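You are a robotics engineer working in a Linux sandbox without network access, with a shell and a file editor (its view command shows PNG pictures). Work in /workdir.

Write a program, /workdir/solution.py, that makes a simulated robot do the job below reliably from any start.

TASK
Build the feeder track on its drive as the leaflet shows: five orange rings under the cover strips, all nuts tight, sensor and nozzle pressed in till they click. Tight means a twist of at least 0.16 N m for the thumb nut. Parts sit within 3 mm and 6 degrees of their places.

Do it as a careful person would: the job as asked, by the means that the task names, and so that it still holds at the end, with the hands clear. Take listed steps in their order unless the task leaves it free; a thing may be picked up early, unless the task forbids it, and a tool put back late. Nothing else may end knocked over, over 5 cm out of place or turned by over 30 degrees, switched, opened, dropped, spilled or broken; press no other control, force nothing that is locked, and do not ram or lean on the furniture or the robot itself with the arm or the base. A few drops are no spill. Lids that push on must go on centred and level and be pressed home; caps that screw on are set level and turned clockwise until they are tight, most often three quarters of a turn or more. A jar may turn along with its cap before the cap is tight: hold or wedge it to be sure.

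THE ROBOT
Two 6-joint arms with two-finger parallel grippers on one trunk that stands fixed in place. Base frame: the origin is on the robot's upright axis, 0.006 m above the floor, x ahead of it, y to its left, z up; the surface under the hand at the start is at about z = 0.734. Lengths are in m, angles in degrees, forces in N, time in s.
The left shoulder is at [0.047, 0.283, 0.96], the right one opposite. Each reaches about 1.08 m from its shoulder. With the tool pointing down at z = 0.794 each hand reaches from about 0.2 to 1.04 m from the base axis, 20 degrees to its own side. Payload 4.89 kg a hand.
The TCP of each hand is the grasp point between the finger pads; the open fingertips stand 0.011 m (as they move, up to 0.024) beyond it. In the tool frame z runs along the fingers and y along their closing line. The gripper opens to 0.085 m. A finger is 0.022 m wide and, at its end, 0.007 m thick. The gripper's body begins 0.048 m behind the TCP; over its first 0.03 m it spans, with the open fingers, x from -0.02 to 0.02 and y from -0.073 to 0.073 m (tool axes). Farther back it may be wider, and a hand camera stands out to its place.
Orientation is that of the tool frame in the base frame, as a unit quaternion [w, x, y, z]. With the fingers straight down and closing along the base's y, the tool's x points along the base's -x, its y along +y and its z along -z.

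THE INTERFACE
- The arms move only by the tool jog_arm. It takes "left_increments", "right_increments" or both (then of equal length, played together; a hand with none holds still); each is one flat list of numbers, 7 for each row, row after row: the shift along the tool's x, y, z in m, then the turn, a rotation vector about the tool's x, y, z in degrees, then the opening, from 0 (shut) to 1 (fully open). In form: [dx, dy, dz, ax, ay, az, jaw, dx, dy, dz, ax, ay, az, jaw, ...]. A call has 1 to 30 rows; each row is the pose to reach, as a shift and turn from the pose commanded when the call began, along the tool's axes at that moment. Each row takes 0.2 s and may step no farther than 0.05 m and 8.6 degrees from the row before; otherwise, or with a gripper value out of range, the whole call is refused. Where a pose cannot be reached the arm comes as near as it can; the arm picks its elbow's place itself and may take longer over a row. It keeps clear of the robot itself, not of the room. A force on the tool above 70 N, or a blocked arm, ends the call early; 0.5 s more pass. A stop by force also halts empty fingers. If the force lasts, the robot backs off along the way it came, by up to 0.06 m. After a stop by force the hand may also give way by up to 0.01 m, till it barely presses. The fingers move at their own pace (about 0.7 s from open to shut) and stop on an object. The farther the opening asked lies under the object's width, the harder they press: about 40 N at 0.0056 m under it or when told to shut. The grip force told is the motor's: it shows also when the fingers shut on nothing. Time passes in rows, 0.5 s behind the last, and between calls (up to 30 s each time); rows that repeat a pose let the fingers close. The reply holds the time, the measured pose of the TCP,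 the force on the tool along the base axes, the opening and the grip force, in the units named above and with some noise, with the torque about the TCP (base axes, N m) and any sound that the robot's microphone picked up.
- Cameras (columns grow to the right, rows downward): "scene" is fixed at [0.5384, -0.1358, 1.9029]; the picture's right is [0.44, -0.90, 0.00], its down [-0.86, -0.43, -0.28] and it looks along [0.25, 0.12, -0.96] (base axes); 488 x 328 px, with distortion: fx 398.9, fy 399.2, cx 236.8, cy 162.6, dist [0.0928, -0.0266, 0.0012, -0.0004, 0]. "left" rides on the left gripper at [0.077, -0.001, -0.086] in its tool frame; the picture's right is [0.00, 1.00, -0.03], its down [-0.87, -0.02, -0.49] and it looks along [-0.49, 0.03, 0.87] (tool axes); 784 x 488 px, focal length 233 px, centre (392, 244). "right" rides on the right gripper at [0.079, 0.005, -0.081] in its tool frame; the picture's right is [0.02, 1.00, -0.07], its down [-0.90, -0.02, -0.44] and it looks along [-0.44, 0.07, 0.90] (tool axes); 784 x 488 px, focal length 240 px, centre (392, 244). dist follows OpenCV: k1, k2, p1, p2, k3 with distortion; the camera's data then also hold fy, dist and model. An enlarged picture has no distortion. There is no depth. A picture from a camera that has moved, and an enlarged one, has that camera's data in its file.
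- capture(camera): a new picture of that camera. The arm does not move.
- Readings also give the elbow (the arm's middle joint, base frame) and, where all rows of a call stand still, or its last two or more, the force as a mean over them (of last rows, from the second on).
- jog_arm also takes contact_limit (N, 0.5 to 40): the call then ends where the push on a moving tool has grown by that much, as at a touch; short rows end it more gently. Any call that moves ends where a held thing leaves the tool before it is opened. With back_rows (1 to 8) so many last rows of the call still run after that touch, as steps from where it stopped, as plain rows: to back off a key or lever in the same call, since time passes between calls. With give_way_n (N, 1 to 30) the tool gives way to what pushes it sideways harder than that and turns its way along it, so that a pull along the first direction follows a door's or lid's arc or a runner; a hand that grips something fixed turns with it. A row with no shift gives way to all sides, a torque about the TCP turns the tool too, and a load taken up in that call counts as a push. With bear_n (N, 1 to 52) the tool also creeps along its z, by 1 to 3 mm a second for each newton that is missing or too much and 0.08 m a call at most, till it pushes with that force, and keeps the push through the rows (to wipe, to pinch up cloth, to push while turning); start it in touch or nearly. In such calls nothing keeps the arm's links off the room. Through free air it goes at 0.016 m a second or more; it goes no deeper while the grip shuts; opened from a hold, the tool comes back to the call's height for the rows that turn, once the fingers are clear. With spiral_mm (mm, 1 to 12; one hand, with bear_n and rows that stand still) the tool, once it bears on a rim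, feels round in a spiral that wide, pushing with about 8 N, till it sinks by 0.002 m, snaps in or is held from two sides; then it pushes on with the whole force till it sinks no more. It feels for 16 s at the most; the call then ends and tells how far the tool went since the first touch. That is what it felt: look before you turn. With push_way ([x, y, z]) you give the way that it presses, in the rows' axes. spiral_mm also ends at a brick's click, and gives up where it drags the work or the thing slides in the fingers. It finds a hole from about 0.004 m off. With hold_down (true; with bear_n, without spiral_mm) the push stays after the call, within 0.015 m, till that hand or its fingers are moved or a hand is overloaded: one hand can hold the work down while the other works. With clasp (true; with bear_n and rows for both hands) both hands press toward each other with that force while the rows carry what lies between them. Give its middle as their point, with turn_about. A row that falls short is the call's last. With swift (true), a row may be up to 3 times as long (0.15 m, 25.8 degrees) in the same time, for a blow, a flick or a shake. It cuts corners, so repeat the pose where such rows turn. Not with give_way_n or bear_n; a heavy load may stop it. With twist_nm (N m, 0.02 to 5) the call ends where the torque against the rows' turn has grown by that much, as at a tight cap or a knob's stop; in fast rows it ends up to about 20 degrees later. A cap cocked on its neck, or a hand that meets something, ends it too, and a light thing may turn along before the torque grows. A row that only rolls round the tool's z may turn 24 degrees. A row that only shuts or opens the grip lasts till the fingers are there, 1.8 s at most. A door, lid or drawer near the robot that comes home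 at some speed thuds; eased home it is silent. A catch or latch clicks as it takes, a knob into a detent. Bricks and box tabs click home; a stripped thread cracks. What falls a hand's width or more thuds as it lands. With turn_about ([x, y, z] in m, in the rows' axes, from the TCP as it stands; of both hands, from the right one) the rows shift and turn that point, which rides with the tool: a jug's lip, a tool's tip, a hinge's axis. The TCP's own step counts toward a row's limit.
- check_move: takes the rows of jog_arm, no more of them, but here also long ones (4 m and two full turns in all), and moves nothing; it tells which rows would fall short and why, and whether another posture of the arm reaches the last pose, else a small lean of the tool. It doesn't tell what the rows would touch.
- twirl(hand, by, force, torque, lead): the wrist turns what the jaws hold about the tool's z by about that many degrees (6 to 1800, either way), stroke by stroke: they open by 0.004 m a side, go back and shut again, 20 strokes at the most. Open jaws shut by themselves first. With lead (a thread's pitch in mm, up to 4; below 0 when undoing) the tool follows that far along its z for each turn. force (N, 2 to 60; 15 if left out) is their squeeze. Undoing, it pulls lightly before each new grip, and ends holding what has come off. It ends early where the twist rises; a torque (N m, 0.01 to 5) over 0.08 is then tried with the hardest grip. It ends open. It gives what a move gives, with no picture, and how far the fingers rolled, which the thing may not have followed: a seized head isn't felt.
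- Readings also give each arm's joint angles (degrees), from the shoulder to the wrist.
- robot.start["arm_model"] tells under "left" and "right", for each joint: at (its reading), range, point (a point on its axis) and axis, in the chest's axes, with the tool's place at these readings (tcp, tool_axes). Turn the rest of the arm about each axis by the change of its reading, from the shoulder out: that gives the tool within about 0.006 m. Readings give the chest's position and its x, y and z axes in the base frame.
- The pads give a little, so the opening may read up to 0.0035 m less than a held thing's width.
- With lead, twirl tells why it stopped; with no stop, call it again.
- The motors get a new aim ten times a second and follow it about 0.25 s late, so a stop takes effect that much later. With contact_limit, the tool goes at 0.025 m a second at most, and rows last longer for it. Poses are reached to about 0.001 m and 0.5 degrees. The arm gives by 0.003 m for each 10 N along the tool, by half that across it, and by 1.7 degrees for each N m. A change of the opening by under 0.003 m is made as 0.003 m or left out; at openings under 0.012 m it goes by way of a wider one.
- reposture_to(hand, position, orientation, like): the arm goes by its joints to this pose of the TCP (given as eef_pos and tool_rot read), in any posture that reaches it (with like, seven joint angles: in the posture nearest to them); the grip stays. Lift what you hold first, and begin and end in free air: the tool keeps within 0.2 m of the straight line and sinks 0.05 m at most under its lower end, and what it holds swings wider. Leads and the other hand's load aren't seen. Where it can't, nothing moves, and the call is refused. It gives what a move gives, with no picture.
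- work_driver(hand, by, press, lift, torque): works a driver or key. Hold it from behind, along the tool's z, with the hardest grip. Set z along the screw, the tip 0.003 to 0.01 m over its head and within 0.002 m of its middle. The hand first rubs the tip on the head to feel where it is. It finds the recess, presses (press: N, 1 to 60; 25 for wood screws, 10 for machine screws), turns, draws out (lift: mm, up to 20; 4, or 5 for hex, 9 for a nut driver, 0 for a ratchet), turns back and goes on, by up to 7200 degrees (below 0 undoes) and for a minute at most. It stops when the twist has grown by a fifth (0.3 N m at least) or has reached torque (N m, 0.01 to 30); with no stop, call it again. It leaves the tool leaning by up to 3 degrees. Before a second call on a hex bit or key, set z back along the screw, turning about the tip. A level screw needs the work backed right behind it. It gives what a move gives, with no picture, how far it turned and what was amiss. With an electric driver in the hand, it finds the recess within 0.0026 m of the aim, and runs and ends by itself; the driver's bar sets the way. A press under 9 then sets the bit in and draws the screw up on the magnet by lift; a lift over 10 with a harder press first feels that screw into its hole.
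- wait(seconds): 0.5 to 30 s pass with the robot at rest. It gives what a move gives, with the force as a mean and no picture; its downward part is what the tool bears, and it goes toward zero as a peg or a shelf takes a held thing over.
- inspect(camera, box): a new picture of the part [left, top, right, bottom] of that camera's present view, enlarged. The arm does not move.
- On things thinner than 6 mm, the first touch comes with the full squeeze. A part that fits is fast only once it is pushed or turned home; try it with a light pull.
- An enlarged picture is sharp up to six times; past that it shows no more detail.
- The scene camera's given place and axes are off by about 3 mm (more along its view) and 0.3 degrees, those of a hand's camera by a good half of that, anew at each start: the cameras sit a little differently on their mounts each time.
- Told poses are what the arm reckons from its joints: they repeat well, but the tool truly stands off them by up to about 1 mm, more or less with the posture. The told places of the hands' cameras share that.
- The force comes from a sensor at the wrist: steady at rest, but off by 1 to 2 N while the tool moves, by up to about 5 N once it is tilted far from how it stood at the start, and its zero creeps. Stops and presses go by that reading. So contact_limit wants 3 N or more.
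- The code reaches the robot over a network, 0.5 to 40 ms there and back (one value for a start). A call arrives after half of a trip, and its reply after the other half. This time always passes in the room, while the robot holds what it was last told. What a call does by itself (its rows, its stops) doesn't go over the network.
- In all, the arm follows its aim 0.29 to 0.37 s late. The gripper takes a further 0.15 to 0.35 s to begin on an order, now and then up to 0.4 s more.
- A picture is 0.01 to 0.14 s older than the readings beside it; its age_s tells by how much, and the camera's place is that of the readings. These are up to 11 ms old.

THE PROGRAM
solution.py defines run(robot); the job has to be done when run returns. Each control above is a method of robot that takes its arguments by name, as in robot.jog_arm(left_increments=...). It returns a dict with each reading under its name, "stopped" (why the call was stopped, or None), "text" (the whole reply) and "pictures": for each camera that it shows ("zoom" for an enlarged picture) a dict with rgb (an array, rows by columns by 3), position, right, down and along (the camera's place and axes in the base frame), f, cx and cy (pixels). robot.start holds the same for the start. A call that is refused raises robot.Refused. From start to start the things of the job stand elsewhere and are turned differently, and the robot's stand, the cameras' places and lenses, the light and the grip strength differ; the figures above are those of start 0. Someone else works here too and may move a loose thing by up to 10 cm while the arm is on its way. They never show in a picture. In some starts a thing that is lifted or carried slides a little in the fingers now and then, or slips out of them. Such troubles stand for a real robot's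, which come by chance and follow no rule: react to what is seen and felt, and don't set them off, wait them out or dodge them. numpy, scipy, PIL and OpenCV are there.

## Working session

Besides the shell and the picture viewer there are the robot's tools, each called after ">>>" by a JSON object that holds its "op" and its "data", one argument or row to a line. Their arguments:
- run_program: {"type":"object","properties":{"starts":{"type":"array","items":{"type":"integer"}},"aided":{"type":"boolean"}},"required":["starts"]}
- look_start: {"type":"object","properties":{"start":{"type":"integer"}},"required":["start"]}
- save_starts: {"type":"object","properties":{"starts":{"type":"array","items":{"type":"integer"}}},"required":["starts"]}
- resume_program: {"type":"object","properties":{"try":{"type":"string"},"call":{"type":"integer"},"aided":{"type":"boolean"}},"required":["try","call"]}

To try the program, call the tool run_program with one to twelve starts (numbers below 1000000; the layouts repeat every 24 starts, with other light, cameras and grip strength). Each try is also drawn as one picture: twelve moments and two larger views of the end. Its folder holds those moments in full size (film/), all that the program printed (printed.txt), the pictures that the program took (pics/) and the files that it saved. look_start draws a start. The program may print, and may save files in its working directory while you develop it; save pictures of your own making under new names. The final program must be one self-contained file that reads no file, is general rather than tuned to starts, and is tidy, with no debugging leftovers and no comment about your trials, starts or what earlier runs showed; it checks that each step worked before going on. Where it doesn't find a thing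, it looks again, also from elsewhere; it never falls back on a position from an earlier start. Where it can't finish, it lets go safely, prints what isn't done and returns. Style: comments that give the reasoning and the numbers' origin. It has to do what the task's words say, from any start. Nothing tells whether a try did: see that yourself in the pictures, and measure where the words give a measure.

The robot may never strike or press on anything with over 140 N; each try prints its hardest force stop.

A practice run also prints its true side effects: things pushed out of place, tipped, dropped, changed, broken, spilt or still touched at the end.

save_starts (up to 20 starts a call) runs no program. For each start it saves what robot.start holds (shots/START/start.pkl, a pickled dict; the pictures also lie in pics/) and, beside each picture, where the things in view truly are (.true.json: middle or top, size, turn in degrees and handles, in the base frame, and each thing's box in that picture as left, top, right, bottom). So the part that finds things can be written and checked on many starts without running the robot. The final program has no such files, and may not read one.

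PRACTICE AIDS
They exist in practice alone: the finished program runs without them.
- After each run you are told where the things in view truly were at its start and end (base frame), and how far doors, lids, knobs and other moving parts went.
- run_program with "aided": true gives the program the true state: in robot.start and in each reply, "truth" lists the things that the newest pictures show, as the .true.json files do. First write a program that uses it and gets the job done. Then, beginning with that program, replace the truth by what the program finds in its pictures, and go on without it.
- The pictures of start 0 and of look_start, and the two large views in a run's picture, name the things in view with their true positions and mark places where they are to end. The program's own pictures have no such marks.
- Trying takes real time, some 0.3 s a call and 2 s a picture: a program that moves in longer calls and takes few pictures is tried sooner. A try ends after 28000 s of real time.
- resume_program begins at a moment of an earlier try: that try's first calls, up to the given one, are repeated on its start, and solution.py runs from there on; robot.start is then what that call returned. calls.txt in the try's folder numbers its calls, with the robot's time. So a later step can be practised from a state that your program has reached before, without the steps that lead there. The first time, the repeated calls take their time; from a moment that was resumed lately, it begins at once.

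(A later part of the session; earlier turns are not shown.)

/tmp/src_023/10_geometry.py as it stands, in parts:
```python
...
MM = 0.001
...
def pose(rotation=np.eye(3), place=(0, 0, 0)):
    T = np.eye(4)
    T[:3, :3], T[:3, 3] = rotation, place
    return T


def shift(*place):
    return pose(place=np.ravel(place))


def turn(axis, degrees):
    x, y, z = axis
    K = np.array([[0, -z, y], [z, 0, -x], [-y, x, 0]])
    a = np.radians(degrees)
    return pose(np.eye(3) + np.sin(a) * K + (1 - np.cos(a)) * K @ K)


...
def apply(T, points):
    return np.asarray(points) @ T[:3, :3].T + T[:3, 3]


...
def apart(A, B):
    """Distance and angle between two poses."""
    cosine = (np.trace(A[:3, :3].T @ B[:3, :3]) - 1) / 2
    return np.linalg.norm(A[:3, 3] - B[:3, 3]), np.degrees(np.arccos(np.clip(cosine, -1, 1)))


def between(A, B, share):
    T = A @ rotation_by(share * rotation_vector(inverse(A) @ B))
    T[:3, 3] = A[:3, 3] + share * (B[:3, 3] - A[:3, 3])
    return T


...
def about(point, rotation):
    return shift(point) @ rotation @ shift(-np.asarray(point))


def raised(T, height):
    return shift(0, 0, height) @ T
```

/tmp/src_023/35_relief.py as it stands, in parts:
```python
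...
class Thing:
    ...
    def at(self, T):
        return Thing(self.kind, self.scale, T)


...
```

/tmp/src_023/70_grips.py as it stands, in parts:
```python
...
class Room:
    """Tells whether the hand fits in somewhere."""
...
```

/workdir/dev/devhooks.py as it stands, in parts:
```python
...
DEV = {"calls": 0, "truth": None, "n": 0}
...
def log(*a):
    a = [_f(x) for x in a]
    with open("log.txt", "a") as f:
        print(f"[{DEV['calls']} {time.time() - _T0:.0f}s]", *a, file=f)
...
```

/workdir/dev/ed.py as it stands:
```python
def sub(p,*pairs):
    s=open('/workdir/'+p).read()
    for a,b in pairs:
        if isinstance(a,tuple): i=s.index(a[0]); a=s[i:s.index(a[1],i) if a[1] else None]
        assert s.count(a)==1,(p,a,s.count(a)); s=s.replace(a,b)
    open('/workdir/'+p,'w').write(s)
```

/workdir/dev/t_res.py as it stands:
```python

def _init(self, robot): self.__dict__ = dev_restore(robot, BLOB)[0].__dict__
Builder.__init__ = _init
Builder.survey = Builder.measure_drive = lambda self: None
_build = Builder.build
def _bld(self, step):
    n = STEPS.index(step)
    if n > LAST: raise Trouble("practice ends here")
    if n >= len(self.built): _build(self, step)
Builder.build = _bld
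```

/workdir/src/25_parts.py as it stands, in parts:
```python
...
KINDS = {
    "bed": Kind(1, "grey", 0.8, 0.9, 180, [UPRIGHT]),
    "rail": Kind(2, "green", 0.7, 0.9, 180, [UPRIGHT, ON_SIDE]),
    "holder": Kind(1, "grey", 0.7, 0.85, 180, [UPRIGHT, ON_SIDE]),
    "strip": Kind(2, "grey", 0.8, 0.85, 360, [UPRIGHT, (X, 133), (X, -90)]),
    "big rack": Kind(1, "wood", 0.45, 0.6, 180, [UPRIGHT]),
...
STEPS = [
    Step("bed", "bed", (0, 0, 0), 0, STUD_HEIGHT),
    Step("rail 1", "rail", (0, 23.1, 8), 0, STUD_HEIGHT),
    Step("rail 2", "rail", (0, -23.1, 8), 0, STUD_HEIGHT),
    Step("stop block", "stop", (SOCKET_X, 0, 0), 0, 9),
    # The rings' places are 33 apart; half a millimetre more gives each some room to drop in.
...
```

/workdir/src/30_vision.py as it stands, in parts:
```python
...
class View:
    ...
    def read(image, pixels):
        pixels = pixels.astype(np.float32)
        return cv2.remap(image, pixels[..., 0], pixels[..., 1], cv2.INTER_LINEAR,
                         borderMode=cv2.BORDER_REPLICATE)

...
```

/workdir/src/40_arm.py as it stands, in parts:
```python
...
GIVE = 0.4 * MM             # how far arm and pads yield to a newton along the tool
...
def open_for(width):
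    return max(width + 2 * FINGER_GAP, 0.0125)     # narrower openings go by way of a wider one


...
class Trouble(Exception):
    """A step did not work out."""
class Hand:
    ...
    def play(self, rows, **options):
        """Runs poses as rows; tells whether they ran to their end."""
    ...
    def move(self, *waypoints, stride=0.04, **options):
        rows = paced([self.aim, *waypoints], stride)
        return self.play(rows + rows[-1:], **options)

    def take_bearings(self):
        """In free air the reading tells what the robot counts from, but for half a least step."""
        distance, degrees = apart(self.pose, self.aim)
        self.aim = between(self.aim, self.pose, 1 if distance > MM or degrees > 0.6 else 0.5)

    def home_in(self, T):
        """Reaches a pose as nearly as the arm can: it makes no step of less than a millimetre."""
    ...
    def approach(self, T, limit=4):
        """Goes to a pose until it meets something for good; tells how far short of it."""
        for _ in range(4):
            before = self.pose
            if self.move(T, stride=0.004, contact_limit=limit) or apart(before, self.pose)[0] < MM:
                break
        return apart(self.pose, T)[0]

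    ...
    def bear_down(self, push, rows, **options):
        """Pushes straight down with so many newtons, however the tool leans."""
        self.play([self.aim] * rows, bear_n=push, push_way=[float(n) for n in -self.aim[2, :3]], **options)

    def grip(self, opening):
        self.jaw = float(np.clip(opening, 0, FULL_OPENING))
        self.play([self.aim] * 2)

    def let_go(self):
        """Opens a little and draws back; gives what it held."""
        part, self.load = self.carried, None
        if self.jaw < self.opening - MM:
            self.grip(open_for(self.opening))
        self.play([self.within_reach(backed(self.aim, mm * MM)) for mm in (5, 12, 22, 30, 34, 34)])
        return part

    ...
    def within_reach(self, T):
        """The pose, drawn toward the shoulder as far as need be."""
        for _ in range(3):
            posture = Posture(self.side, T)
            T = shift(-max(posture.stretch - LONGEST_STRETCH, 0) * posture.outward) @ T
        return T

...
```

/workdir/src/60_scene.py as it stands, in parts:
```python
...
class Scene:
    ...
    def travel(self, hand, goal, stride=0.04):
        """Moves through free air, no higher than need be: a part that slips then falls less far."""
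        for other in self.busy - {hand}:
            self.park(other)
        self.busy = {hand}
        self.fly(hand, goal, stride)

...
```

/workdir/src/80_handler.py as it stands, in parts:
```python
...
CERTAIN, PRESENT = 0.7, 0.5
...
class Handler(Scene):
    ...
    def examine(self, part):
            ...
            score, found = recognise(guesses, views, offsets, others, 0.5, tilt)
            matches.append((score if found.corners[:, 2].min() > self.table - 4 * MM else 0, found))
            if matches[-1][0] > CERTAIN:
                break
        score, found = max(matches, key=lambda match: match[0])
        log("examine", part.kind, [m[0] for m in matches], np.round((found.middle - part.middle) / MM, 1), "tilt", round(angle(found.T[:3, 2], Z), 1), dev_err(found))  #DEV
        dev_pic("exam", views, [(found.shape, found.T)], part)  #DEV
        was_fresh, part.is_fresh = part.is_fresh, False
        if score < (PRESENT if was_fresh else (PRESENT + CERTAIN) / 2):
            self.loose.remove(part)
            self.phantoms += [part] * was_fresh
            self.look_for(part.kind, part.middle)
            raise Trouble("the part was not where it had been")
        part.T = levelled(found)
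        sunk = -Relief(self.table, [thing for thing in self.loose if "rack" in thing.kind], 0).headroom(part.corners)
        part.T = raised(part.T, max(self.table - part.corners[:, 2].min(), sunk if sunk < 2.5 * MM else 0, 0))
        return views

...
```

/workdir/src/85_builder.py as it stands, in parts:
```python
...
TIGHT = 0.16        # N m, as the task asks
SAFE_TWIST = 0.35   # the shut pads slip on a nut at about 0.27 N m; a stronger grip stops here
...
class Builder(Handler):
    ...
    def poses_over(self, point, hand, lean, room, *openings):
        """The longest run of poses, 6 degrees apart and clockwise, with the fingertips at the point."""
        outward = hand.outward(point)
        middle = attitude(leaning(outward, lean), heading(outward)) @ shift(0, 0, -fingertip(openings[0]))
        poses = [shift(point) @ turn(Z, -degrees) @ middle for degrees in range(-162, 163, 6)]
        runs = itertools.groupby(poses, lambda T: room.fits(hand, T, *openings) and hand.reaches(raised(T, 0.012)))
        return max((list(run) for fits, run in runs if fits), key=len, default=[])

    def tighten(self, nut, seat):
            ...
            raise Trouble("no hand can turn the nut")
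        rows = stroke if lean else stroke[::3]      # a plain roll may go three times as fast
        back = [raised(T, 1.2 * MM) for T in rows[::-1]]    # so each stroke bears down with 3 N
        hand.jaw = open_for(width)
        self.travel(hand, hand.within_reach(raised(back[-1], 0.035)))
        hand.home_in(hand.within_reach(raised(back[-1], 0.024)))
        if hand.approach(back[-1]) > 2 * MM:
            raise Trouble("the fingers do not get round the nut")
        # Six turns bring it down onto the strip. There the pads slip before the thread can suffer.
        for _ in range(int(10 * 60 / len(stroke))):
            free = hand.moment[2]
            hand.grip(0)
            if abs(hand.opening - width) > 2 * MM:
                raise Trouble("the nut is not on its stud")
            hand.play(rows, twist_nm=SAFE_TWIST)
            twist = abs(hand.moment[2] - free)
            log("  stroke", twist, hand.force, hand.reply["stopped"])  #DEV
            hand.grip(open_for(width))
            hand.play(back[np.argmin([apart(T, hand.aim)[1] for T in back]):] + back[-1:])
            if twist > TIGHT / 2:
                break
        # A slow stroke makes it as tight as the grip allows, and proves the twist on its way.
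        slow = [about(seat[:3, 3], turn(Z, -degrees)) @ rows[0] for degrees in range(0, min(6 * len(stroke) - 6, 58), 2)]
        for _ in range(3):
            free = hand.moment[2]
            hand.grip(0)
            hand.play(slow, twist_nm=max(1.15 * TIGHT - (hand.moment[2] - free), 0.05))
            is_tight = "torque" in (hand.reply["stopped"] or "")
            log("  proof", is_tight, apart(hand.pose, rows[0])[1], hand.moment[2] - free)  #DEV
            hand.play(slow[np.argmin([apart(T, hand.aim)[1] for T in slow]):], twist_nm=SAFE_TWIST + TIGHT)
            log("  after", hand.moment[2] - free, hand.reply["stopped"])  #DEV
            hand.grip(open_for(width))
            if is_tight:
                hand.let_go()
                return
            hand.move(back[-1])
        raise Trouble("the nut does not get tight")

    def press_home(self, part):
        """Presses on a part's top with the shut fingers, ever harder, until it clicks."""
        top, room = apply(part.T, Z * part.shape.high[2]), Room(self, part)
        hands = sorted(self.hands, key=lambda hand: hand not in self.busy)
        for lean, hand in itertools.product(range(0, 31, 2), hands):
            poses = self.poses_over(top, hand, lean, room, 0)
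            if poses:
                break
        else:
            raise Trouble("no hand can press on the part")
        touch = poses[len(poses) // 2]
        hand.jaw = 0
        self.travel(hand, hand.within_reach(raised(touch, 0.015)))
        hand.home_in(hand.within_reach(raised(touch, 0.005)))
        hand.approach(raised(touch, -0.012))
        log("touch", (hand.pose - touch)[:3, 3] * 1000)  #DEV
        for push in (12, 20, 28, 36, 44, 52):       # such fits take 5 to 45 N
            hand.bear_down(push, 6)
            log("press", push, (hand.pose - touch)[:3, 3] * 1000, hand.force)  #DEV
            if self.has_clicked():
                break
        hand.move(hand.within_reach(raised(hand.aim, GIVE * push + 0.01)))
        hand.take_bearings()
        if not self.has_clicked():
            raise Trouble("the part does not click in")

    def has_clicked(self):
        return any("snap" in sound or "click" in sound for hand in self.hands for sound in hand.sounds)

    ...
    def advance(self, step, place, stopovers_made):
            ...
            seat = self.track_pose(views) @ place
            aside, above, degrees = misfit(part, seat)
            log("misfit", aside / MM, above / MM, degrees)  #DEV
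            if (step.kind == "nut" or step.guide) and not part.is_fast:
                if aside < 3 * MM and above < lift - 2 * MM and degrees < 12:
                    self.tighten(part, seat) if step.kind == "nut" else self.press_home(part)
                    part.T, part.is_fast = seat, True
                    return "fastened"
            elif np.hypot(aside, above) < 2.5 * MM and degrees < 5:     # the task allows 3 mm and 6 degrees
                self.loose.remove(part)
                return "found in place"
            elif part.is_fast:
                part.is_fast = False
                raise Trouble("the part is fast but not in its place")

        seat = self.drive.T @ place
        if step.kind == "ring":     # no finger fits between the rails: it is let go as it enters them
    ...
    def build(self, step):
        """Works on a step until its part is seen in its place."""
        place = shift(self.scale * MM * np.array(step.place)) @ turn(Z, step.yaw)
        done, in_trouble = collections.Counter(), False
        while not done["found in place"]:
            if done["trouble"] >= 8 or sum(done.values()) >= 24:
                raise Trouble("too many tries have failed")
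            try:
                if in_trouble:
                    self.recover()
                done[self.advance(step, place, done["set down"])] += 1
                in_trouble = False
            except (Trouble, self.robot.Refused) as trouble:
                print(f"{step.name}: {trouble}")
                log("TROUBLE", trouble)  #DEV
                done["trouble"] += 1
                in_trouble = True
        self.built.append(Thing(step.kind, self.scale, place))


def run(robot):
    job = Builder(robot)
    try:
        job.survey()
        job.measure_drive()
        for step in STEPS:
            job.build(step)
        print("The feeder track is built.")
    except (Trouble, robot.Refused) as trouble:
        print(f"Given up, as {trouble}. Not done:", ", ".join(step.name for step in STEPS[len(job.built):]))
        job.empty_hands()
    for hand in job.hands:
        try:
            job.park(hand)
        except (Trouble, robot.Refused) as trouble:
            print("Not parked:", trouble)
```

```bash
cd /workdir && cat src/70_grips.py; cat dev/t_run.py dev/guard.py dev/mk.sh
```

```text
# ----------------------------------------------------------------------------------------------
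# Choosing a grip that works both where a part lies and where it has to go
# ----------------------------------------------------------------------------------------------

# A pinch, in the part's frame and in mm: the closing line, the way the fingers point, the width,
# the spots that may come between the pads, how far the tips may pass them (best first), and the
# steepest slant of the fingers with which the part can still be built in.
Pinch = collections.namedtuple("Pinch", "across toward width spots depths slant")
BLOCK_PINCHES = [Pinch(X, -Z, 19.8, [(0, 0, 22)], (9, 6, 3), 55), Pinch(Y, -Z, 31.7, [(0, 0, 24)], (5, 3), 55)]
PINCHES = {
    "bed": [Pinch(Y, -Z, 59, [(x, 0, 4) for x in (0, -9, 9, -18, 18)], (9, 6, 3, 1), 35),
            Pinch(Y, -Z, 59, [(x, 0, 4) for x in (-34, 34, -50, 50)], (6, 3, 1), -1)],
    "rail": [Pinch(Y, -Z, 12.8, [(x, 0, 5.5) for x in (0, -12, 12, -24, 24)], (4.2, 3, 1.5), 25),
             Pinch(Y, -Z, 12.8, [(x, 0, 5.5) for x in (-45, 45, -70, 70, -95, 95)], (4.2, 1.5), -1)]
    + [Pinch(Z, side * Y, 9, [(x, 0, 4.5) for x in (0, -30, 30, -60, 60, -90, 90)], (5, 2, -1), -1)
       for side in (-1, 1)],
    "strip": [Pinch(Y, -Z, 2.8, [(0, 7, 11)], (6.5, 4), 30),
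              Pinch(X, -Z, 27.8, [(0, 7, 11)], (6.5, 4, 1), 30),
              Pinch(Z, -Y, 3, [(x, 6, 1.5) for x in (-28, 28, -48, 48, -68, 68)], (4, 2.5), -1),
              Pinch(Z, Y, 3, [(x, -3, 1.5) for x in (0, -35, 35, -68, 68)], (5, 3), -1),
              Pinch(Y, -Z, 16.8, [(x, 0, 2) for x in (-35, 35, -68, 68)], (1.2,), -1)],
    "stop": BLOCK_PINCHES,
    "air": BLOCK_PINCHES,
    "ring": [Pinch(X, -Z, 31.9, [(0, 0, 3.5)], (1.5, 0.5), 12)],
    "nut": [Pinch(X, -Z, 21.6, [(0, 0, 12)], (6, 4, 2), 50)],
    "nozzle": [Pinch(X, -Z, 13.8, [(0, 0, z) for z in (30, 33)], (7, 5, 3, 1), 55)],
    "sensor": [Pinch(X, -Z, 13.8, [(0, 0, z) for z in (29, 32, 35)], (7, 5, 3, 1), 55)],
}
SLANTS = [0, 3, 6, 9, 12, 16, *range(20, 181, 5)]

# Let go at one of these tilts, a part falls upright: its centroid is then inside its lowest edge.
TOPPLES = {"ring": (60, 70), "strip": (-60, 60, 67), "rail": (-45, 45)}

# The tool's pose in the part's frame, whether the part can be built in when held so, and by how
# much the fingers may come short of that pose and still hold it.
Hold = collections.namedtuple("Hold", "cost width tool builds spare")
# The tool's pose for taking the part, and the pose that the part is to be brought into.
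Plan = collections.namedtuple("Plan", "cost hand hold take goal")


def bites(shape, tool, width):
    """Whether the hand would meet the part anywhere but with its pads."""
    points = apply(tool, np.vstack(hand_skin(round(width / MM) + 1)))
    points = points[((points > shape.low) & (points < shape.high)).all(1)]
    return any((solid.depth(points) < 0).any() for solid in shape.solids)


@functools.lru_cache(None)
def holds(kind, scale):
    found, k, shape = [], scale * MM, kit_shape(kind, scale)
    for number, pinch in enumerate(PINCHES[kind]):
        is_across = shape.is_long and pinch.across is not X
        slants = sorted({side * slant for slant in SLANTS for side in (-1, 1) if slant <= 40 or not is_across})
        for side, slant in itertools.product((-1, 1), slants):
            y = side * pinch.across
            R = turn(y, slant) @ pose(np.c_[np.cross(y, pinch.toward), y, pinch.toward])
            asides = (0, -4, 4, -7, 7, -9, 9) if slant % 90 and not is_across else (0,)
            for spot, depth, aside in itertools.product(pinch.spots, pinch.depths, asides):
                cost = (2 * number + 0.2 * (abs(spot[0]) + abs(spot[2] - pinch.spots[0][2]))
                        + 3 * pinch.depths.index(depth) + 0.6 * abs(aside) + 8 * (abs(aside) > 7))
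                tool = shift(k * np.array(spot)) @ R @ shift(aside * MM, 0, k * depth - fingertip(k * pinch.width))
                if not bites(shape, tool, k * pinch.width):
                    spare = k * (depth - min(pinch.depths) + 2)
                    found.append(Hold(cost, k * pinch.width, tool, abs(slant) <= pinch.slant, spare))
    return found


def twins(kind, T):
    """The poses in which a part looks just as it does in this one."""
    return [T @ turn(Z, degrees) for degrees in range(0, 360, KINDS[kind].period or 10)]


def backed(T, distance):
    """A tool pose drawn back as steeply as the gap between its fingers allows."""
    return shift(distance * unit(Z - T[2, 1] * T[:3, 1])) @ T


class Room:
    """Tells whether the hand fits in somewhere."""

    def __init__(self, scene, without=None):
        self.fine, self.coarse = scene.relief(1 * MM, without), scene.relief(7 * MM, without)
        self.table, self.failures = scene.table, scene.failures

    def fits(self, hand, T, *openings):
        skins = [hand_skin(round(opening / MM)) for opening in openings]
        return (hand.reaches(T)
                and all(self.fine.headroom(apply(T, fingers)) > 0.6 * MM for fingers, _ in skins)
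                and self.coarse.headroom(apply(T, skins[-1][1])) > 5 * MM
                and self.coarse.headroom(arm_skin(hand.side, T)) > 10 * MM)

    def grips(self, hand, T, width):
        return self.fits(hand, T, width, open_for(width))

    def costs(self, hand, tools, widths):
        """For tool poses (holds by poses): how awkward each is, infinite where it plainly fails."""
        posture = Posture(hand.side, tools)
        tilt = np.degrees(np.arccos(np.clip(-tools[..., 2, 2], -1, 1)))
        costs = (0.2 * tilt + (tilt / 12) ** 2 + np.maximum(abs(posture.roll) - 120, 0) / 25
                 + 100 * np.maximum(posture.stretch - 0.78, 0)
                 + 250 * np.maximum(self.table + 0.17 - ARM_BASE[2] - posture.wrist[..., 2], 0))
        costs[~posture.feasible() | (tilt > 70)] = np.inf
        at = np.nonzero(np.isfinite(costs))
        tools, widths = tools[at], widths[at[0]]

        def heights(relief, points):
            points = points @ np.swapaxes(tools[:, :3, :3], 1, 2) + tools[:, None, :3, 3]
            return (points[..., 2] - relief.under(points)).min(1, initial=1)

        corners = np.array([(x, y, 1) for x in (-1, 1) for y in (-1, 1)])
        pads = np.c_[0 * widths, widths / 2 + FINGER_GAP, fingertip(widths)][:, None]
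        tips = corners * (pads + [0.011, 0.007, 0])
        body = np.hstack([corners * (pads + [0.0195, 0.013, -0.046]), corners * (pads + [0.014, 0.031, -0.050]),
                          corners * np.c_[(0 * widths + 0.014, *knuckle(widths + 2 * FINGER_GAP))][:, None],
                          corners * (0 * pads + [0.034, 0.028, -0.068]) + [0.082, 0, 0]])
        wrist = 0 * pads + [0, 0, -0.19]
        meets = ((heights(self.fine, tips) < 0.6 * MM) | (heights(self.coarse, body) < 5 * MM)
                 | (heights(self.coarse, wrist) < 0.07))
        costs[at] += np.where(meets, np.inf, 2 * (heights(self.coarse, tips) < 0))
        for T in self.failures:
            is_near = np.linalg.norm(tools[:, :3, 3] - T[:3, 3], axis=1) < 0.02
            costs[at] += 4 * (is_near & ((tools[:, :3, :3] * T[:3, :3]).sum((1, 2)) > 2.9))
        return costs


class Planner:
    """Finds the grip for a part: straight to its seat, or to a stopover for a better grip."""

    STOPOVER = 25       # what setting a part down and taking it again costs

    def __init__(self, scene, part, start):
        self.scene, self.part, self.room = scene, part, Room(scene, part)
        self.holds = holds(part.kind, part.scale)
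        self.own, self.widths, self.tools, self.builds, spares = map(np.array, zip(*self.holds))
        is_round = not KINDS[part.kind].period
        if is_round and abs(start[2, 2]) < 0.95:    # lying: its x is made level, for the pads to close along
            start = start @ turn(Z, heading(start[2, :2]) + 90)
        straight = [T for T in twins(part.kind, start) if not is_round or abs(T[2, 0]) < 0.6]
        # At a price, the shutting fingers may turn a part a little, or roll a long one.
        nudges = [(0, np.eye(4))]
        if not is_round or abs(start[2, 2]) < 0.95:
            nudges += [(30, turn(Z, degrees)) for degrees in (-7, 7) if part.kind != "bed"]
        if part.shape.is_long:
            nudges += [(3 * abs(degrees), turn(start[:3, 0], degrees)) for degrees in (-4, 4, -8, 8, -13, 13)]
        middle = apply(start, part.shape.middle)
        self.starts = [about(middle, nudge) @ T for _, nudge in nudges for T in straight]
        self.taking = self.costs(self.starts) + np.repeat([price for price, _ in nudges], len(straight))
        # Of a rolled hand one fingertip stands higher, and that one too has to reach well down the part.
        rolls = np.repeat([np.hypot(*nudge[2, :2]) for _, nudge in nudges], len(straight))
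        self.taking[:, np.outer(self.widths / 2, rolls) > spares[:, None] - 1.5 * MM] = np.inf

    def costs(self, poses):
        """Hands by holds by the part's poses."""
        return np.array([np.hstack([self.room.costs(hand, (T @ self.tools)[:, None], self.widths)
                                    for T in poses]) for hand in self.scene.hands])

    def best(self, starts, taking, goals, giving, surcharges=0):
        """The cheapest pair of ends that stands the close check, and the goal's number.

        Ends that fail the check are struck out."""
        totals = self.own + taking.min(2) + (giving + surcharges).min(2)
        while np.isfinite(totals.min()):
            h, n = at = np.unravel_index(totals.argmin(), totals.shape)
            hand, hold = self.scene.hands[h], self.holds[n]
            start, goal = taking[at].argmin(), (giving[at] + surcharges).argmin()
            if not self.room.grips(hand, starts[start] @ hold.tool, hold.width):
                taking[h, n, start] = np.inf
            elif not self.room.grips(hand, goals[goal] @ hold.tool, hold.width):
                giving[h, n, goal] = np.inf
            else:
                return Plan(totals[at], hand, hold, starts[start] @ hold.tool, goals[goal]), goal
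            totals[at] = hold.cost + taking[at].min() + (giving[at] + surcharges).min()
        return None, None

    def aside(self, kept_free):
        """A plan, or None, that only takes the part out of the way."""
        stops = [T for T, fall in zip(*self.scene.stopovers(self.part, kept_free))
                 if 0 < fall < 10 or angle(T[2, :3], self.part.T[2, :3]) < 20 or T[2, 2] > 0.99]
        return self.best(self.starts, self.taking, stops, self.costs(stops))[0] if stops else None

    def plan(self, seat, lift, stopovers_made):
        """A plan, or None, and whether it leads to the seat, which is entered from so far above."""
        if np.isinf(self.taking).all():
            return None, False
        seats, toll = twins(self.part.kind, seat), self.STOPOVER * (1 + stopovers_made)
        seating = self.costs(seats) + 0.3 * self.costs([raised(T, lift) for T in seats])
        seating[:, ~self.builds] = np.inf
        if self.part.kind == "ring":    # the fingers have to stand over the rails
            seating[:, :, [abs(T[:3, 0] @ seat[:3, 1]) < 0.99 for T in seats]] = np.inf
        direct, _ = self.best(self.starts, self.taking, seats, seating)
        if direct and direct.cost < toll + 10:
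            return direct, True

        stops, falls = self.scene.stopovers(self.part)
        if not stops:
            return direct, True
        goals, giving = seats + stops, np.dstack([seating, self.costs(stops)])
        ends = np.r_[np.zeros(len(seats)), np.where(falls, toll + 10 + falls, np.inf)]
        for _ in range(40):
            # From the seat backward: what it costs to go on from each stopover, by up to two more.
            onward, struck = ends, np.isinf(giving).sum()
            for _ in range(3):
                from_hold = self.own + (giving + onward).min(2)
                onward = np.where(np.isinf(ends), toll + (giving + from_hold[..., None]).min((0, 1)), ends)
            plan, first = _, n = self.best(self.starts, self.taking, goals, giving, onward)
            # The close check of the way on may strike out what made that stopover cheap.
            for _ in range(3):
                if n is not None and np.isinf(ends[n]):
                    _, n = self.best(goals[n:n + 1], giving[..., n:n + 1], goals, giving, onward)
            if not plan or np.isinf(giving).sum() == struck:
                break
        return plan, bool(plan) and first < len(seats)

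_advance = Builder.advance
def _adv(self, *a):
    dev_save(self); return _advance(self, *a)
Builder.advance = _adv

_run = run
def run(robot):
    try: _run(Spy(robot)); log("END")
    except Exception:
        import traceback; log(traceback.format_exc()); print("CRASH")
#!/bin/bash
# dev/mk.sh state.pkl [last step] [extra file] : development build with an embedded state
cd /workdir
echo "BLOB = '$(base64 -w0 $1)'; LAST = ${2:-99}" > /tmp/blob.py
./build.sh /tmp/blob.py dev/t_run.py dev/t_res.py $3 dev/guard.py
```

```bash
cd /workdir && cat dev/misfits.py dev/nuts.py; cat dev/t_res.py; cat dev/devhooks.py; ls runs | tail -30; ls runs/$(ls runs | tail -1) | head -20
```

```text
import sys,re,glob,collections
import numpy as np
M=collections.defaultdict(list)
for d in sorted(sum((glob.glob(f'/workdir/runs/{a}_*') for a in sys.argv[1:]),[])):
    last={}
    for l in open(d+'/log.txt'):
        w=l.split()
        if len(w)>3 and w[2]=='===': step=' '.join(w[5:])
        if len(w)>3 and w[2]=='examine': kind=w[3]; sc=max(map(float,re.search(r'\] examine \w+ \[([^\]]*)\]',l).group(1).split(',')))
        if len(w)>3 and w[2]=='misfit': last[step]=(kind,[float(x) for x in w[3:6]]+[sc])
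    for k,v in last.values(): M[k].append(v)
for k,v in M.items():
    v=np.array(v); print(k,len(v),'aside',np.round(np.percentile(v[:,0],[50,90,100]),1),'above',np.round(np.percentile(v[:,1],[0,50,100]),1),'deg',np.round(v[:,2].max(),1),'score',np.round(np.percentile(v[:,3],[0,10,50]),2))
import sys,re,glob
import numpy as np
for d in sorted(sum((glob.glob(f'/workdir/runs/{a}_*') for a in sys.argv[1:]),[])):
    out=[]; s=[]
    g=[float(x) for x in re.findall(r'finger_force: ([\d.]+)',open(d+'/replies.txt').read())]
    for l in open(d+'/log.txt'):
        w=l.split()
        if len(w)>3 and w[2]=='stroke':
            if w[4] in('left','right'): lean=w[5]; s=[]
            else: s.append(float(w[3]))
        if len(w)>3 and w[2]=='proof': p=f'{w[3][0]}{float(w[4]):.0f}'
        if len(w)>3 and w[2]=='after': out.append(f'L{lean} n{len(s)} {max(s[:-1],default=0):.2f}/{s[-1]:.2f} {p} {float(w[3]):.2f}'.replace('0.','.'))
    if out: print(d[-11:].replace('_start',' '),'grip',np.median([x for x in g if x>15]),' | '.join(out))

def _init(self, robot): self.__dict__ = dev_restore(robot, BLOB)[0].__dict__
Builder.__init__ = _init
Builder.survey = Builder.measure_drive = lambda self: None
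_build = Builder.build
def _bld(self, step):
    n = STEPS.index(step)
    if n > LAST: raise Trouble("practice ends here")
    if n >= len(self.built): _build(self, step)
Builder.build = _bld

import os, pickle, time
np.set_printoptions(precision=4, suppress=True, linewidth=200)
_T0 = time.time()
DEV = {"calls": 0, "truth": None, "n": 0}
def _f(x):
    if isinstance(x, (float, np.floating)): return round(float(x), 4)
    if isinstance(x, (list, tuple)): return [_f(y) for y in x]
    return x
def mmd(T): return f"{np.round(T[:3, 3] * 1000, 2)}{np.round(rotation_vector(T), 2)}"
def log(*a):
    a = [_f(x) for x in a]
    with open("log.txt", "a") as f:
        print(f"[{DEV['calls']} {time.time() - _T0:.0f}s]", *a, file=f)
class Spy:
    def __init__(s, r): s.r = r; s.start = r.start; s.Refused = r.Refused
    def __getattr__(s, name):
        def call(**kw):
            DEV["calls"] += 1
            out = getattr(s.r, name)(**kw)
            if out.get("truth") and out.get("pictures"): DEV["truth"] = out["truth"]
            if name != "inspect":
                with open("replies.txt", "a") as f:
                    print(DEV["calls"], name, {k: v for k, v in kw.items() if "increments" not in k}, "|", "; ".join(l for l in out["text"].split("\n") if not any(w in l[:22] for w in ("chest", "elbow", "joint angles", ("right_" if "left_increments" in kw or kw.get("hand") == "left" else "left_")))), file=f)
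            return out
        return call
def dev_survey(scene, ch): dev_chart(scene, ch, [], "")
def dev_chart(scene, ch, more, tag=None):
    tag = f"_{DEV['calls']:04d}" if tag is None else tag
    pickle.dump([(dict(rgb=v.rgb, f=v.f, cx=v.centre[0] + .5, cy=v.centre[1] + .5), v.camera, v.tool, v.hand.side, v.hand.grey) for v in ch.views], open(f"views{tag}.pkl", "wb"))
    im = np.stack([ch.mean(scene.table + 0.01, lambda v: np.ascontiguousarray(v.rgb[..., c])).real for c in range(3)], -1).astype(np.uint8)
    for t in scene.things() + [scene.leaflet] + more:
        for so in t.shape.solids[:3]:
            cv2.polylines(im, [cv2.convexHull(np.int32((apply(t.T, so.corners)[:, :2] - ch.low) / ch.cell + .5))], True, (0, 255, 255) if t in more else (255, 0, 255), 1)
    cv2.polylines(im, [np.int32((apply(scene.table_edge, [[-.7, 0, 0], [.7, 0, 0]])[:, :2] - ch.low) / ch.cell)], False, (0, 255, 0), 1)
    cv2.imwrite(f"map{tag}.png", np.ascontiguousarray(im.transpose(1, 0, 2)[::-1, ::-1, ::-1][40:-40, 60:-60]))
def dev_pic(name, views, items, part=None):
    """items: (shape, T) or functions of the view giving that"""
    ims = []
    for v in views:
        im = v.rgb.copy()
        for n, it in enumerate(items):
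            sh, T = it(v) if callable(it) else it
            for u in edges_in(v, sh, T)[1]:
                cv2.circle(im, (int(u[0] * 16), int(u[1] * 16)), 20, [(255, 0, 255), (0, 255, 0), (0, 255, 255)][n % 3], -1, cv2.LINE_AA, 4)
        ims.append(im)
    cv2.imwrite(f"d{DEV['calls']:04d}_{name}{'_' + part.kind if part else ''}.jpg", np.hstack(ims)[..., ::-1])
_KN = {'track bed': 'bed', 'guide rail': 'rail', 'cover strip': 'strip', 'stop block': 'stop', 'air block': 'air', 'trial ring': 'ring', 'queue sensor': 'sensor', 'blast nozzle': 'nozzle', 'thumb nut': 'nut'}
def dev_err(thing):
    tr = DEV["truth"]
    if not tr: return ""
    tr = tr["things"] if isinstance(tr, dict) else tr
    d = [(thing.middle - np.array(t["centre"]), t) for t in tr if _KN.get(t["name"]) == thing.kind]
    if not d: return "(no truth)"
    e, t = min(d, key=lambda a: np.linalg.norm(a[0]))
    return f"err {np.round(e * 1000, 1)} tilt {t.get('tilt')}" if np.linalg.norm(e) < 0.03 else "(far)"

def dev_save(job):
    n = len(job.built)
    st = dict(n=n, calls=DEV["calls"], flags=[(t.troubles, t.is_fresh, t.is_fast) for t in job.loose], cluttered=np.packbits(job.cluttered[1]), table=job.table, edge=job.table_edge, drive=(job.drive.kind, job.drive.scale, job.drive.T), leaflet=job.leaflet.T, lscale=job.leaflet.scale,
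              loose=[(t.kind, t.scale, t.T) for t in job.loose], built=[(t.kind, t.scale, t.T) for t in job.built],
              hands=[(h.told_mount, h.mount, h.grey, {k: h.lens[k] for k in ("f", "cx", "cy")}, h in job.busy) for h in job.hands])
    pickle.dump(st, open(f"state_{DEV['calls']:04d}.pkl", "wb"))
    log("=== step", n, STEPS[n].name if n < len(STEPS) else "end")
def dev_restore(robot, blob):
    import base64
    st = pickle.loads(base64.b64decode(blob)); job = Builder.__new__(Builder); job.robot = robot; job.hands = []; job.busy = set()
    for side, (told, mount, grey, lens, busy) in zip(("left", "right"), st["hands"]):
        h = Hand.__new__(Hand); h.robot, h.side, h.sounds = robot, side, []; h.note(robot.start); h.aim, h.jaw = h.pose, min(h.opening, FULL_OPENING)
        h.told_mount, h.mount, h.grey, h.load, h.lens = told, mount, grey, None, dict(lens, rgb=np.zeros((488, 784, 3))); job.hands.append(h)
        if busy: job.busy.add(h)
    job.table, job.table_edge, job.drive, job.leaflet = st["table"], st["edge"], Thing(*st["drive"]), Thing("leaflet", st.get("lscale", 1.08), st["leaflet"])
    job.failures = []; job.phantoms = []; DEV["calls"] = st.get("calls", 0); ch = Chart([]); sh = ch.cells.shape[:2]
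    job.cluttered = ch, (np.unpackbits(st["cluttered"])[:sh[0] * sh[1]].reshape(sh) > 0 if "cluttered" in st else (apply(inverse(job.table_edge), ch.points(0))[..., 1] < 0.02) | (abs(ch.cells[..., 1]) > 0.5))
    for h in job.hands: h.dropped = None
    job.loose, job.built = [Thing(*a) for a in st["loose"]], [Thing(*a) for a in st["built"]]
    for t, f in zip(job.loose, st.get("flags", [])): t.troubles, t.is_fresh, t.is_fast = f
    return job, st["n"]
022_start50
022_start51
022_start52
022_start53
022_start54
022_start55
022_start56
022_start57
022_start58
022_start59
023_start48
023_start49
023_start50
023_start51
023_start52
023_start53
023_start55
023_start57
024_start48
025_start50
026_start28
026_start35
026_start51
026_start52
026_start54
026_start55
026_start58
026_start59
028_start59
029_start59
calls.txt
d0650_exam_nut.jpg
d0666_exam_nut.jpg
d0683_exam_nut.jpg
d0700_exam_nut.jpg
film
film.png
log.txt
pics
printed.txt
replies.txt
solution.py
```

```bash
cd /workdir && cat dev/ed.py && cat > /tmp/e.py <<'EOF'
exec(open('/workdir/dev/ed.py').read())
sub('src/80_handler.py',
("        if score < (PRESENT if was_fresh else (PRESENT + CERTAIN) / 2):\n",
 "        if score < (0.55 if was_fresh else 0.66) * KINDS[part.kind].likeness:\n"))
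s=open('src/85_builder.py').read()
a=s.index("        # Six turns bring it down onto the strip."); b=s.index("    def has_clicked")
new='''        slow = [about(seat[:3, 3], turn(Z, -degrees)) @ rows[0] for degrees in range(0, min(6 * len(stroke) - 6, 58), 2)]

        def rest_of(poses):
            n = np.argmin([apart(T, hand.aim)[1] for T in poses])
            return [between(hand.aim, poses[n], 0.5), *poses[n:], poses[-1]]

        # Six turns bring it down onto the strip. There the pads slip before the thread can suffer.
        is_down = is_tight = False
        for _ in range(int(11 * 60 / len(stroke)) + 2):
            free = hand.moment[2]
            hand.grip(0)
            if abs(hand.opening - width) > 2 * MM:
                raise Trouble("the nut is not on its stud")
            if is_down:     # a slow stroke makes it as tight as the grip allows, and proves the twist on its way
                hand.play(slow, twist_nm=max(1.15 * TIGHT - (hand.moment[2] - free), 0.05))
                is_down, is_tight = False, "torque" in (hand.reply["stopped"] or "")
                log("  proof", is_tight, apart(hand.pose, rows[0])[1], hand.moment[2] - free)  #DEV
                hand.play(rest_of(slow), twist_nm=SAFE_TWIST + TIGHT)
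                log("  after", hand.moment[2] - free, hand.reply["stopped"])  #DEV
            else:
                hand.play(rows, twist_nm=SAFE_TWIST)
                is_down = abs(hand.moment[2] - free) > TIGHT / 2
                log("  stroke", abs(hand.moment[2] - free), hand.force, hand.reply["stopped"])  #DEV
            hand.grip(open_for(width))
            if is_tight:
                hand.let_go()
                return
            hand.play(rest_of(back))
        raise Trouble("the nut does not get tight")

    def touch_top(self, part):
        """Sets the shut fingertips lightly on a part's top; gives the hand."""
        top, room = apply(part.T, Z * part.shape.high[2]), Room(self, part)
        hands = sorted(self.hands, key=lambda hand: hand not in self.busy)
        for lean, hand in itertools.product(range(0, 31, 2), hands):
            poses = self.poses_over(top, hand, lean, room, 0)
            if poses:
                break
        else:
            raise Trouble("no hand can press on the part")
        touch = poses[len(poses) // 2]
        hand.jaw = 0
        self.travel(hand, hand.within_reach(raised(touch, 0.015)))
        hand.home_in(hand.within_reach(raised(touch, 0.005)))
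        hand.approach(raised(touch, -0.012))
        log("touch", (hand.pose - touch)[:3, 3] * 1000, hand.force)  #DEV
        return hand

    def ease_along(self, ring, seat):
        """Draws a ring along the channel by its top, as no finger fits in beside it."""
        hand = self.touch_top(ring)
        hand.approach(shift((seat - ring.T)[:3, 3] * [1, 1, 0]) @ hand.aim, limit=10)
        log("eased", hand.force, hand.reply["stopped"])  #DEV
        hand.let_go()
        ring.T = seat

    def press_home(self, part):
        """Presses on a part's top, ever harder, until it clicks."""
        hand = self.touch_top(part)
        for push in (12, 20, 28, 36, 44, 52):       # such fits take 5 to 45 N
            hand.bear_down(push, 6)
            log("press", push, hand.pose[:3, 3] * 1000, hand.force)  #DEV
            if self.has_clicked():
                break
        hand.move(hand.within_reach(raised(hand.aim, GIVE * push + 0.01)))
        hand.take_bearings()
        if not self.has_clicked():
            raise Trouble("the part does not click in")

'''
s=s[:a]+new+s[b:]
open('src/85_builder.py','w').write(s)
sub('src/85_builder.py',
('''            elif np.hypot(aside, above) < 2.5 * MM and degrees < 5: ''',
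'''            elif step.kind == "ring" and aside > 1.8 * MM and abs(above) < 2 * MM and degrees < 5:
                self.ease_along(part, seat)
                return "eased along"
            elif np.hypot(aside, above) < 2.5 * MM and degrees < 5: '''))
EOF
python3 /tmp/e.py; ls runs/026_start59/state*| tr '\n' ' '; grep -n "=== step" runs/026_start59/log.txt | head -30; grep -n "=== step" runs/026_start54/log.txt | head -30
```

```text
def sub(p,*pairs):
    s=open('/workdir/'+p).read()
    for a,b in pairs:
        if isinstance(a,tuple): i=s.index(a[0]); a=s[i:s.index(a[1],i) if a[1] else None]
        assert s.count(a)==1,(p,a,s.count(a)); s=s.replace(a,b)
    open('/workdir/'+p,'w').write(s)
runs/026_start59/state_0059.pkl runs/026_start59/state_0086.pkl runs/026_start59/state_0090.pkl runs/026_start59/state_0112.pkl runs/026_start59/state_0116.pkl runs/026_start59/state_0138.pkl runs/026_start59/state_0142.pkl runs/026_start59/state_0168.pkl runs/026_start59/state_0172.pkl runs/026_start59/state_0192.pkl runs/026_start59/state_0196.pkl runs/026_start59/state_0216.pkl runs/026_start59/state_0220.pkl runs/026_start59/state_0241.pkl runs/026_start59/state_0245.pkl runs/026_start59/state_0266.pkl runs/026_start59/state_0270.pkl runs/026_start59/state_0295.pkl runs/026_start59/state_0299.pkl runs/026_start59/state_0324.pkl runs/026_start59/state_0329.pkl runs/026_start59/state_0352.pkl runs/026_start59/state_0356.pkl runs/026_start59/state_0381.pkl runs/026_start59/state_0385.pkl runs/026_start59/state_0408.pkl runs/026_start59/state_0432.pkl runs/026_start59/state_0472.pkl runs/026_start59/state_0478.pkl runs/026_start59/state_0506.pkl runs/026_start59/state_0572.pkl runs/026_start59/state_0576.pkl runs/026_start59/state_0598.pkl runs/026_start59/state_0640.pkl runs/026_start59/state_0644.pkl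 runs/026_start59/state_0667.pkl runs/026_start59/state_0707.pkl runs/026_start59/state_0713.pkl runs/026_start59/state_0730.pkl runs/026_start59/state_0738.pkl runs/026_start59/state_0754.pkl runs/026_start59/state_0777.pkl runs/026_start59/state_0792.pkl runs/026_start59/state_0796.pkl runs/026_start59/state_0820.pkl runs/026_start59/state_0831.pkl 19:[59 304s] === step 0 bed
33:[86 348s] === step 0 bed
36:[90 352s] === step 1 rail 1
45:[112 381s] === step 1 rail 1
48:[116 386s] === step 2 rail 2
58:[138 415s] === step 2 rail 2
61:[142 418s] === step 3 stop block
71:[168 459s] === step 3 stop block
74:[172 464s] === step 4 ring 1
82:[192 492s] === step 4 ring 1
85:[196 496s] === step 5 ring 2
93:[216 523s] === step 5 ring 2
96:[220 527s] === step 6 ring 3
104:[241 556s] === step 6 ring 3
107:[245 561s] === step 7 ring 4
115:[266 590s] === step 7 ring 4
118:[270 595s] === step 8 ring 5
127:[295 644s] === step 8 ring 5
130:[299 649s] === step 9 air block
141:[324 688s] === step 9 air block
144:[329 695s] === step 10 cover strip 1
153:[352 730s] === step 10 cover strip 1
156:[356 736s] === step 11 cover strip 2
168:[381 777s] === step 11 cover strip 2
171:[385 781s] === step 12 thumb nut 1
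181:[408 810s] === step 12 thumb nut 1
191:[432 850s] === step 12 thumb nut 1
204:[472 952s] === step 12 thumb nut 1
207:[478 963s] === step 13 thumb nut 2
219:[506 1006s] === step 13 thumb nut 2
18:[67 346s] === step 0 bed
28:[91 385s] === step 0 bed
31:[95 389s] === step 1 rail 1
43:[119 423s] === step 1 rail 1
46:[123 426s] === step 2 rail 2
56:[145 457s] === step 2 rail 2
59:[149 460s] === step 3 stop block
71:[172 505s] === step 3 stop block
74:[176 510s] === step 4 ring 1
81:[192 540s] === step 4 ring 1
91:[217 593s] === step 4 ring 1
94:[223 602s] === step 5 ring 2
101:[240 631s] === step 5 ring 2
111:[265 675s] === step 5 ring 2
114:[271 684s] === step 6 ring 3
124:[294 723s] === step 6 ring 3
133:[318 780s] === step 6 ring 3
136:[322 785s] === step 7 ring 4
143:[338 817s] === step 7 ring 4
152:[363 867s] === step 7 ring 4
155:[367 872s] === step 8 ring 5
162:[383 905s] === step 8 ring 5
170:[407 948s] === step 8 ring 5
173:[411 953s] === step 9 air block
180:[428 993s] === step 9 air block
191:[454 1044s] === step 9 air block
194:[458 1050s] === step 10 cover strip 1
203:[479 1080s] === step 10 cover strip 1
206:[483 1085s] === step 11 cover strip 2
216:[505 1120s] === step 11 cover strip 2
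```

```bash
cd /workdir && cat > /tmp/e.py <<'EOF'
exec(open('/workdir/dev/ed.py').read())
sub('src/85_builder.py',
('''        self.built.append(Thing(step.kind, self.scale, place))

''','''        self.built.append(Thing(step.kind, self.scale, place))

    def check_rings(self):
        """Goes over the rings again before they are covered: one may have pushed another along."""
        for step, ring in [(step, part) for step, part in zip(STEPS, self.built) if step.kind == "ring"]:
            self.built.remove(ring)
            self.loose.append(ring.at(self.drive.T @ ring.T))
            self.build(step)

'''),
('''    job = Builder(robot)
''','''    job, to_do = Builder(robot), [step.name for step in STEPS]
'''),
('''            job.build(step)
        print(''','''            job.build(step)
            if step.kind == "air":
                job.check_rings()
            to_do.remove(step.name)
        print('''),
('''", ".join(step.name for step in STEPS[len(job.built):]))''','''", ".join(to_do))'''))
EOF
python3 /tmp/e.py
cat > dev/t_ease.py <<'EOF'

_b2 = Builder.build
_offs = {"ring 1": -8, "ring 2": -3, "ring 3": -15}
def _bld2(self, step):
    if step.name in _offs and STEPS.index(step) >= len(self.built):
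        x, y, z = step.place
        _build(self, step._replace(place=(x + _offs.pop(step.name), y, z)))
        ring = self.built.pop(); self.loose.append(ring.at(self.drive.T @ ring.T)); log("NOW BACK")
    _b2(self, step)
Builder.build = _bld2
EOF
grep -n "=== step 4\|=== step 5" runs/026_start58/log.txt; dev/mk.sh runs/026_start54/state_0217.pkl 9 dev/t_ease.py
```

```text
71:[178 704s] === step 4 ring 1
79:[200 765s] === step 4 ring 1
82:[206 784s] === step 5 ring 2
90:[228 851s] === step 5 ring 2
2354 solution.py
```

>>> {"op": "resume_program", "data": {
  "try": "026_start54",
  "call": 217,
  "aided": true
}}

```text
start 54: the program ran to its end; ended at 878 s after 168 calls; force stops 0; side effects: none; picture: runs/030_start54/film.png
truly, at the start (base frame, m): track bed middle [0.903, 0.412, 0.76], turned -78.0 degrees; guide rail middle [0.819, 0.381, 0.761], turned -76.0 degrees; cover strip middle [0.654, 0.478, 0.76], turned -38.0 degrees; guide rail middle [0.753, 0.406, 0.761], turned -99.0 degrees; cover strip middle [0.653, 0.271, 0.755], turned 41.0 degrees; stop block middle [0.754, -0.121, 0.758], turned 6.0 degrees; air block middle [1.028, -0.31, 0.758], turned -164.0 degrees; trial ring middle [0.901, -0.065, 0.761], turned 107.0 degrees; trial ring middle [0.902, -0.117, 0.761], turned -98.0 degrees; trial ring middle [0.906, -0.171, 0.761], turned -105.0 degrees; trial ring middle [0.914, -0.225, 0.761], turned 103.0 degrees; trial ring middle [0.913, -0.279, 0.761], turned 89.0 degrees; queue sensor middle [0.754, -0.049, 0.751], turned -69.0 degrees; blast nozzle middle [0.967, 0.102, 0.751], turned 82.0 degrees; thumb nut middle [0.745, 0.004, 0.752], turned 77.0 degrees; thumb nut middle [0.823, -0.285, 0.752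], turned 55.0 degrees
truly, at the end (base frame, m): track bed middle [0.875, 0.111, 0.823], turned 100.0 degrees; guide rail middle [0.897, 0.115, 0.831], turned 99.0 degrees; cover strip middle [0.654, 0.478, 0.76], turned -38.0 degrees; guide rail middle [0.853, 0.108, 0.831], turned 100.0 degrees; cover strip middle [0.653, 0.271, 0.755], turned 41.0 degrees; stop block middle [0.89, 0.022, 0.833], turned 100.0 degrees; air block middle [1.028, -0.31, 0.758], turned -164.0 degrees; trial ring middle [0.885, 0.048, 0.83], turned 172.0 degrees; trial ring middle [0.902, -0.117, 0.761], turned -98.0 degrees; trial ring middle [0.906, -0.171, 0.761], turned -105.0 degrees; trial ring middle [0.914, -0.225, 0.761], turned 103.0 degrees; trial ring middle [0.913, -0.279, 0.761], turned 89.0 degrees; queue sensor middle [0.754, -0.049, 0.751], turned -69.0 degrees; blast nozzle middle [0.967, 0.102, 0.751], turned 82.0 degrees; thumb nut middle [0.745, 0.004, 0.752], turned 77.0 degrees; thumb nut middle [0.823, -0.285, 0.752], turned 55.0 degrees
ring 1: no hand can get at the part
ring 1: no hand can get at the part
ring 1: no hand can get at the part
ring 1: no hand can get at the part
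ring 1: no hand can get at the part
ring 1: no hand can get at the part
ring 1: no hand can get at the part
ring 1: no hand can get at the part
Given up, as too many tries have failed. Not done: ring 1, ring 2, ring 3, ring 4, ring 5, air block, cover strip 1, cover strip 2, thumb nut 1, thumb nut 2, thumb nut 3, thumb nut 4, nozzle, sensor
```

```bash
cd /workdir && head -30 runs/030_start54/log.txt; ls runs/030_start54 | head
```

```text
[217 277s] === step 4 ring 1
[223 286s] examine ring [0.9288] [ 0.8 -0.4  0.3] tilt 0.5 err [-0.7 -0.6 -0.5] tilt 0
[223 286s] misfit 7.9944 -0.2223 0.0
[227 294s] touch [ 0.1297  0.0567 -0.5541] [-0.6 -1.3  0.9]
[228 297s] eased [ 0.1 -1.3 -0.2] None
[229 298s] === step 4 ring 1
[235 310s] examine ring [0.607, 0.9045] [ 1.3 -7.1 -0.2] tilt 0.4 err [-0.2  0.1 -0.5] tilt 0
[235 310s] misfit 7.3274 -0.2485 0.0
[239 319s] touch [ 0.0606 -0.1226 -0.4872] [-0.1 -0.3  0.7]
[240 323s] eased [-0.5 -0.6  0.1] None
[241 324s] === step 4 ring 1
[247 335s] examine ring [0.7199] [ 2.7 -5.4 -3.2] tilt 1.3 err [ 1.3  2.  -3.4] tilt 0
[247 335s] misfit 6.1264 -3.217 0.0
[247 336s] TROUBLE no hand can get at the part
[248 337s] === step 4 ring 1
[254 350s] examine ring [0.92] [-1.4 -1.7  3.1] tilt 0.5 err [-0.   0.3 -0.3] tilt 0
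[254 350s] misfit 7.0724 0.0375 0.0
[259 359s] touch [ 0.0281 -0.275  -0.6488] [-0.5 -0.7  1.5]
[260 363s] eased [-0.1 -1.   0.1] None
[261 365s] === step 4 ring 1
[267 376s] examine ring [0.7451] [ 2.1 -5.2 -3.7] tilt 1.5 err [ 0.9  1.  -4.1] tilt 0
[267 376s] misfit 5.9524 -3.7878 0.0
[267 377s] TROUBLE no hand can get at the part
[268 378s] === step 4 ring 1
[274 391s] examine ring [0.8929] [-1.1 -1.4  3.5] tilt 0.8 err [-0.2 -0.4 -0.6] tilt 0
[274 391s] misfit 6.7968 0.2151 0.0
[278 401s] touch [-0.1219  0.358  -0.7815] [ 0.3 -1.2  0.2]
[279 406s] eased [-0.1 -0.7 -0.7] None
[280 408s] === step 4 ring 1
[286 421s] examine ring [0.7123] [ 2.  -4.9 -2.7] tilt 0.5 err [ 0.8  1.4 -3.5] tilt 0
calls.txt
d0223_exam_ring.jpg
d0235_exam_ring.jpg
d0247_exam_ring.jpg
d0254_exam_ring.jpg
d0267_exam_ring.jpg
d0274_exam_ring.jpg
d0286_exam_ring.jpg
d0293_exam_ring.jpg
d0305_exam_ring.jpg
```

```bash
cd /workdir && python3 dev/misfits.py 026 022; grep -n "CERTAIN\|PRESENT" src/*.py | cut -c1-150; dev/rp 030_start54 227 228 | cut -c1-600
```

```text
bed 11 aside [0.5 0.8 0.8] above [0.1 0.4 0.9] deg 0.9 score [0.84 0.86 0.89]
rail 22 aside [0.5 0.9 1.1] above [-0.6 -0.   0.8] deg 1.1 score [0.87 0.87 0.89]
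stop 11 aside [0.3 0.9 0.9] above [-0.8 -0.3  0.1] deg 1.0 score [0.84 0.87 0.9 ]
ring 52 aside [0.5 0.9 1.1] above [-0.6 -0.   0.4] deg 0.0 score [0.87 0.92 0.93]
air 9 aside [0.5 0.9 1.2] above [-0.2  0.   0.8] deg 0.9 score [0.81 0.83 0.87]
strip 18 aside [0.5 0.9 1.1] above [-0.4 -0.1  0.8] deg 1.3 score [0.84 0.87 0.89]
nut 36 aside [0.3 0.5 0.6] above [-0.6  0.1  1.5] deg 0.0 score [0.84 0.84 0.86]
nozzle 8 aside [0.3 0.7 1.2] above [-0.7 -0.1  0.2] deg 0.0 score [0.65 0.66 0.86]
sensor 8 aside [0.3 0.6 0.6] above [-0.4 -0.   0.4] deg 0.0 score [0.75 0.75 0.78]
src/80_handler.py:9:CERTAIN, PRESENT = 0.7, 0.5
src/80_handler.py:49:            if matches[-1][0] > CERTAIN:
src/80_handler.py:75:        if score < 0.8 * PRESENT:
src/80_handler.py:121:        if score < 0.9 * PRESENT:
227 {'contact_limit': 4} | 468.1; left: [0.8854,0.0465,0.8567]; q: [-0.001,0.755,-0.655,0.001]; F: [-0.6,-1.3,0.9]; M: [0.19,-0.06,0.02]; w: 0.0; g: 31.2; stopped in row 4: changed by as much as was asked
228 {'contact_limit': 10} | 469.8; left: [0.8836,0.0539,0.8568]; q: [-0.001,0.755,-0.655,0.001]; F: [0.1,-1.3,-0.2]; M: [0.18,-0.01,0.01]; w: 0.0; g: 31.5
```

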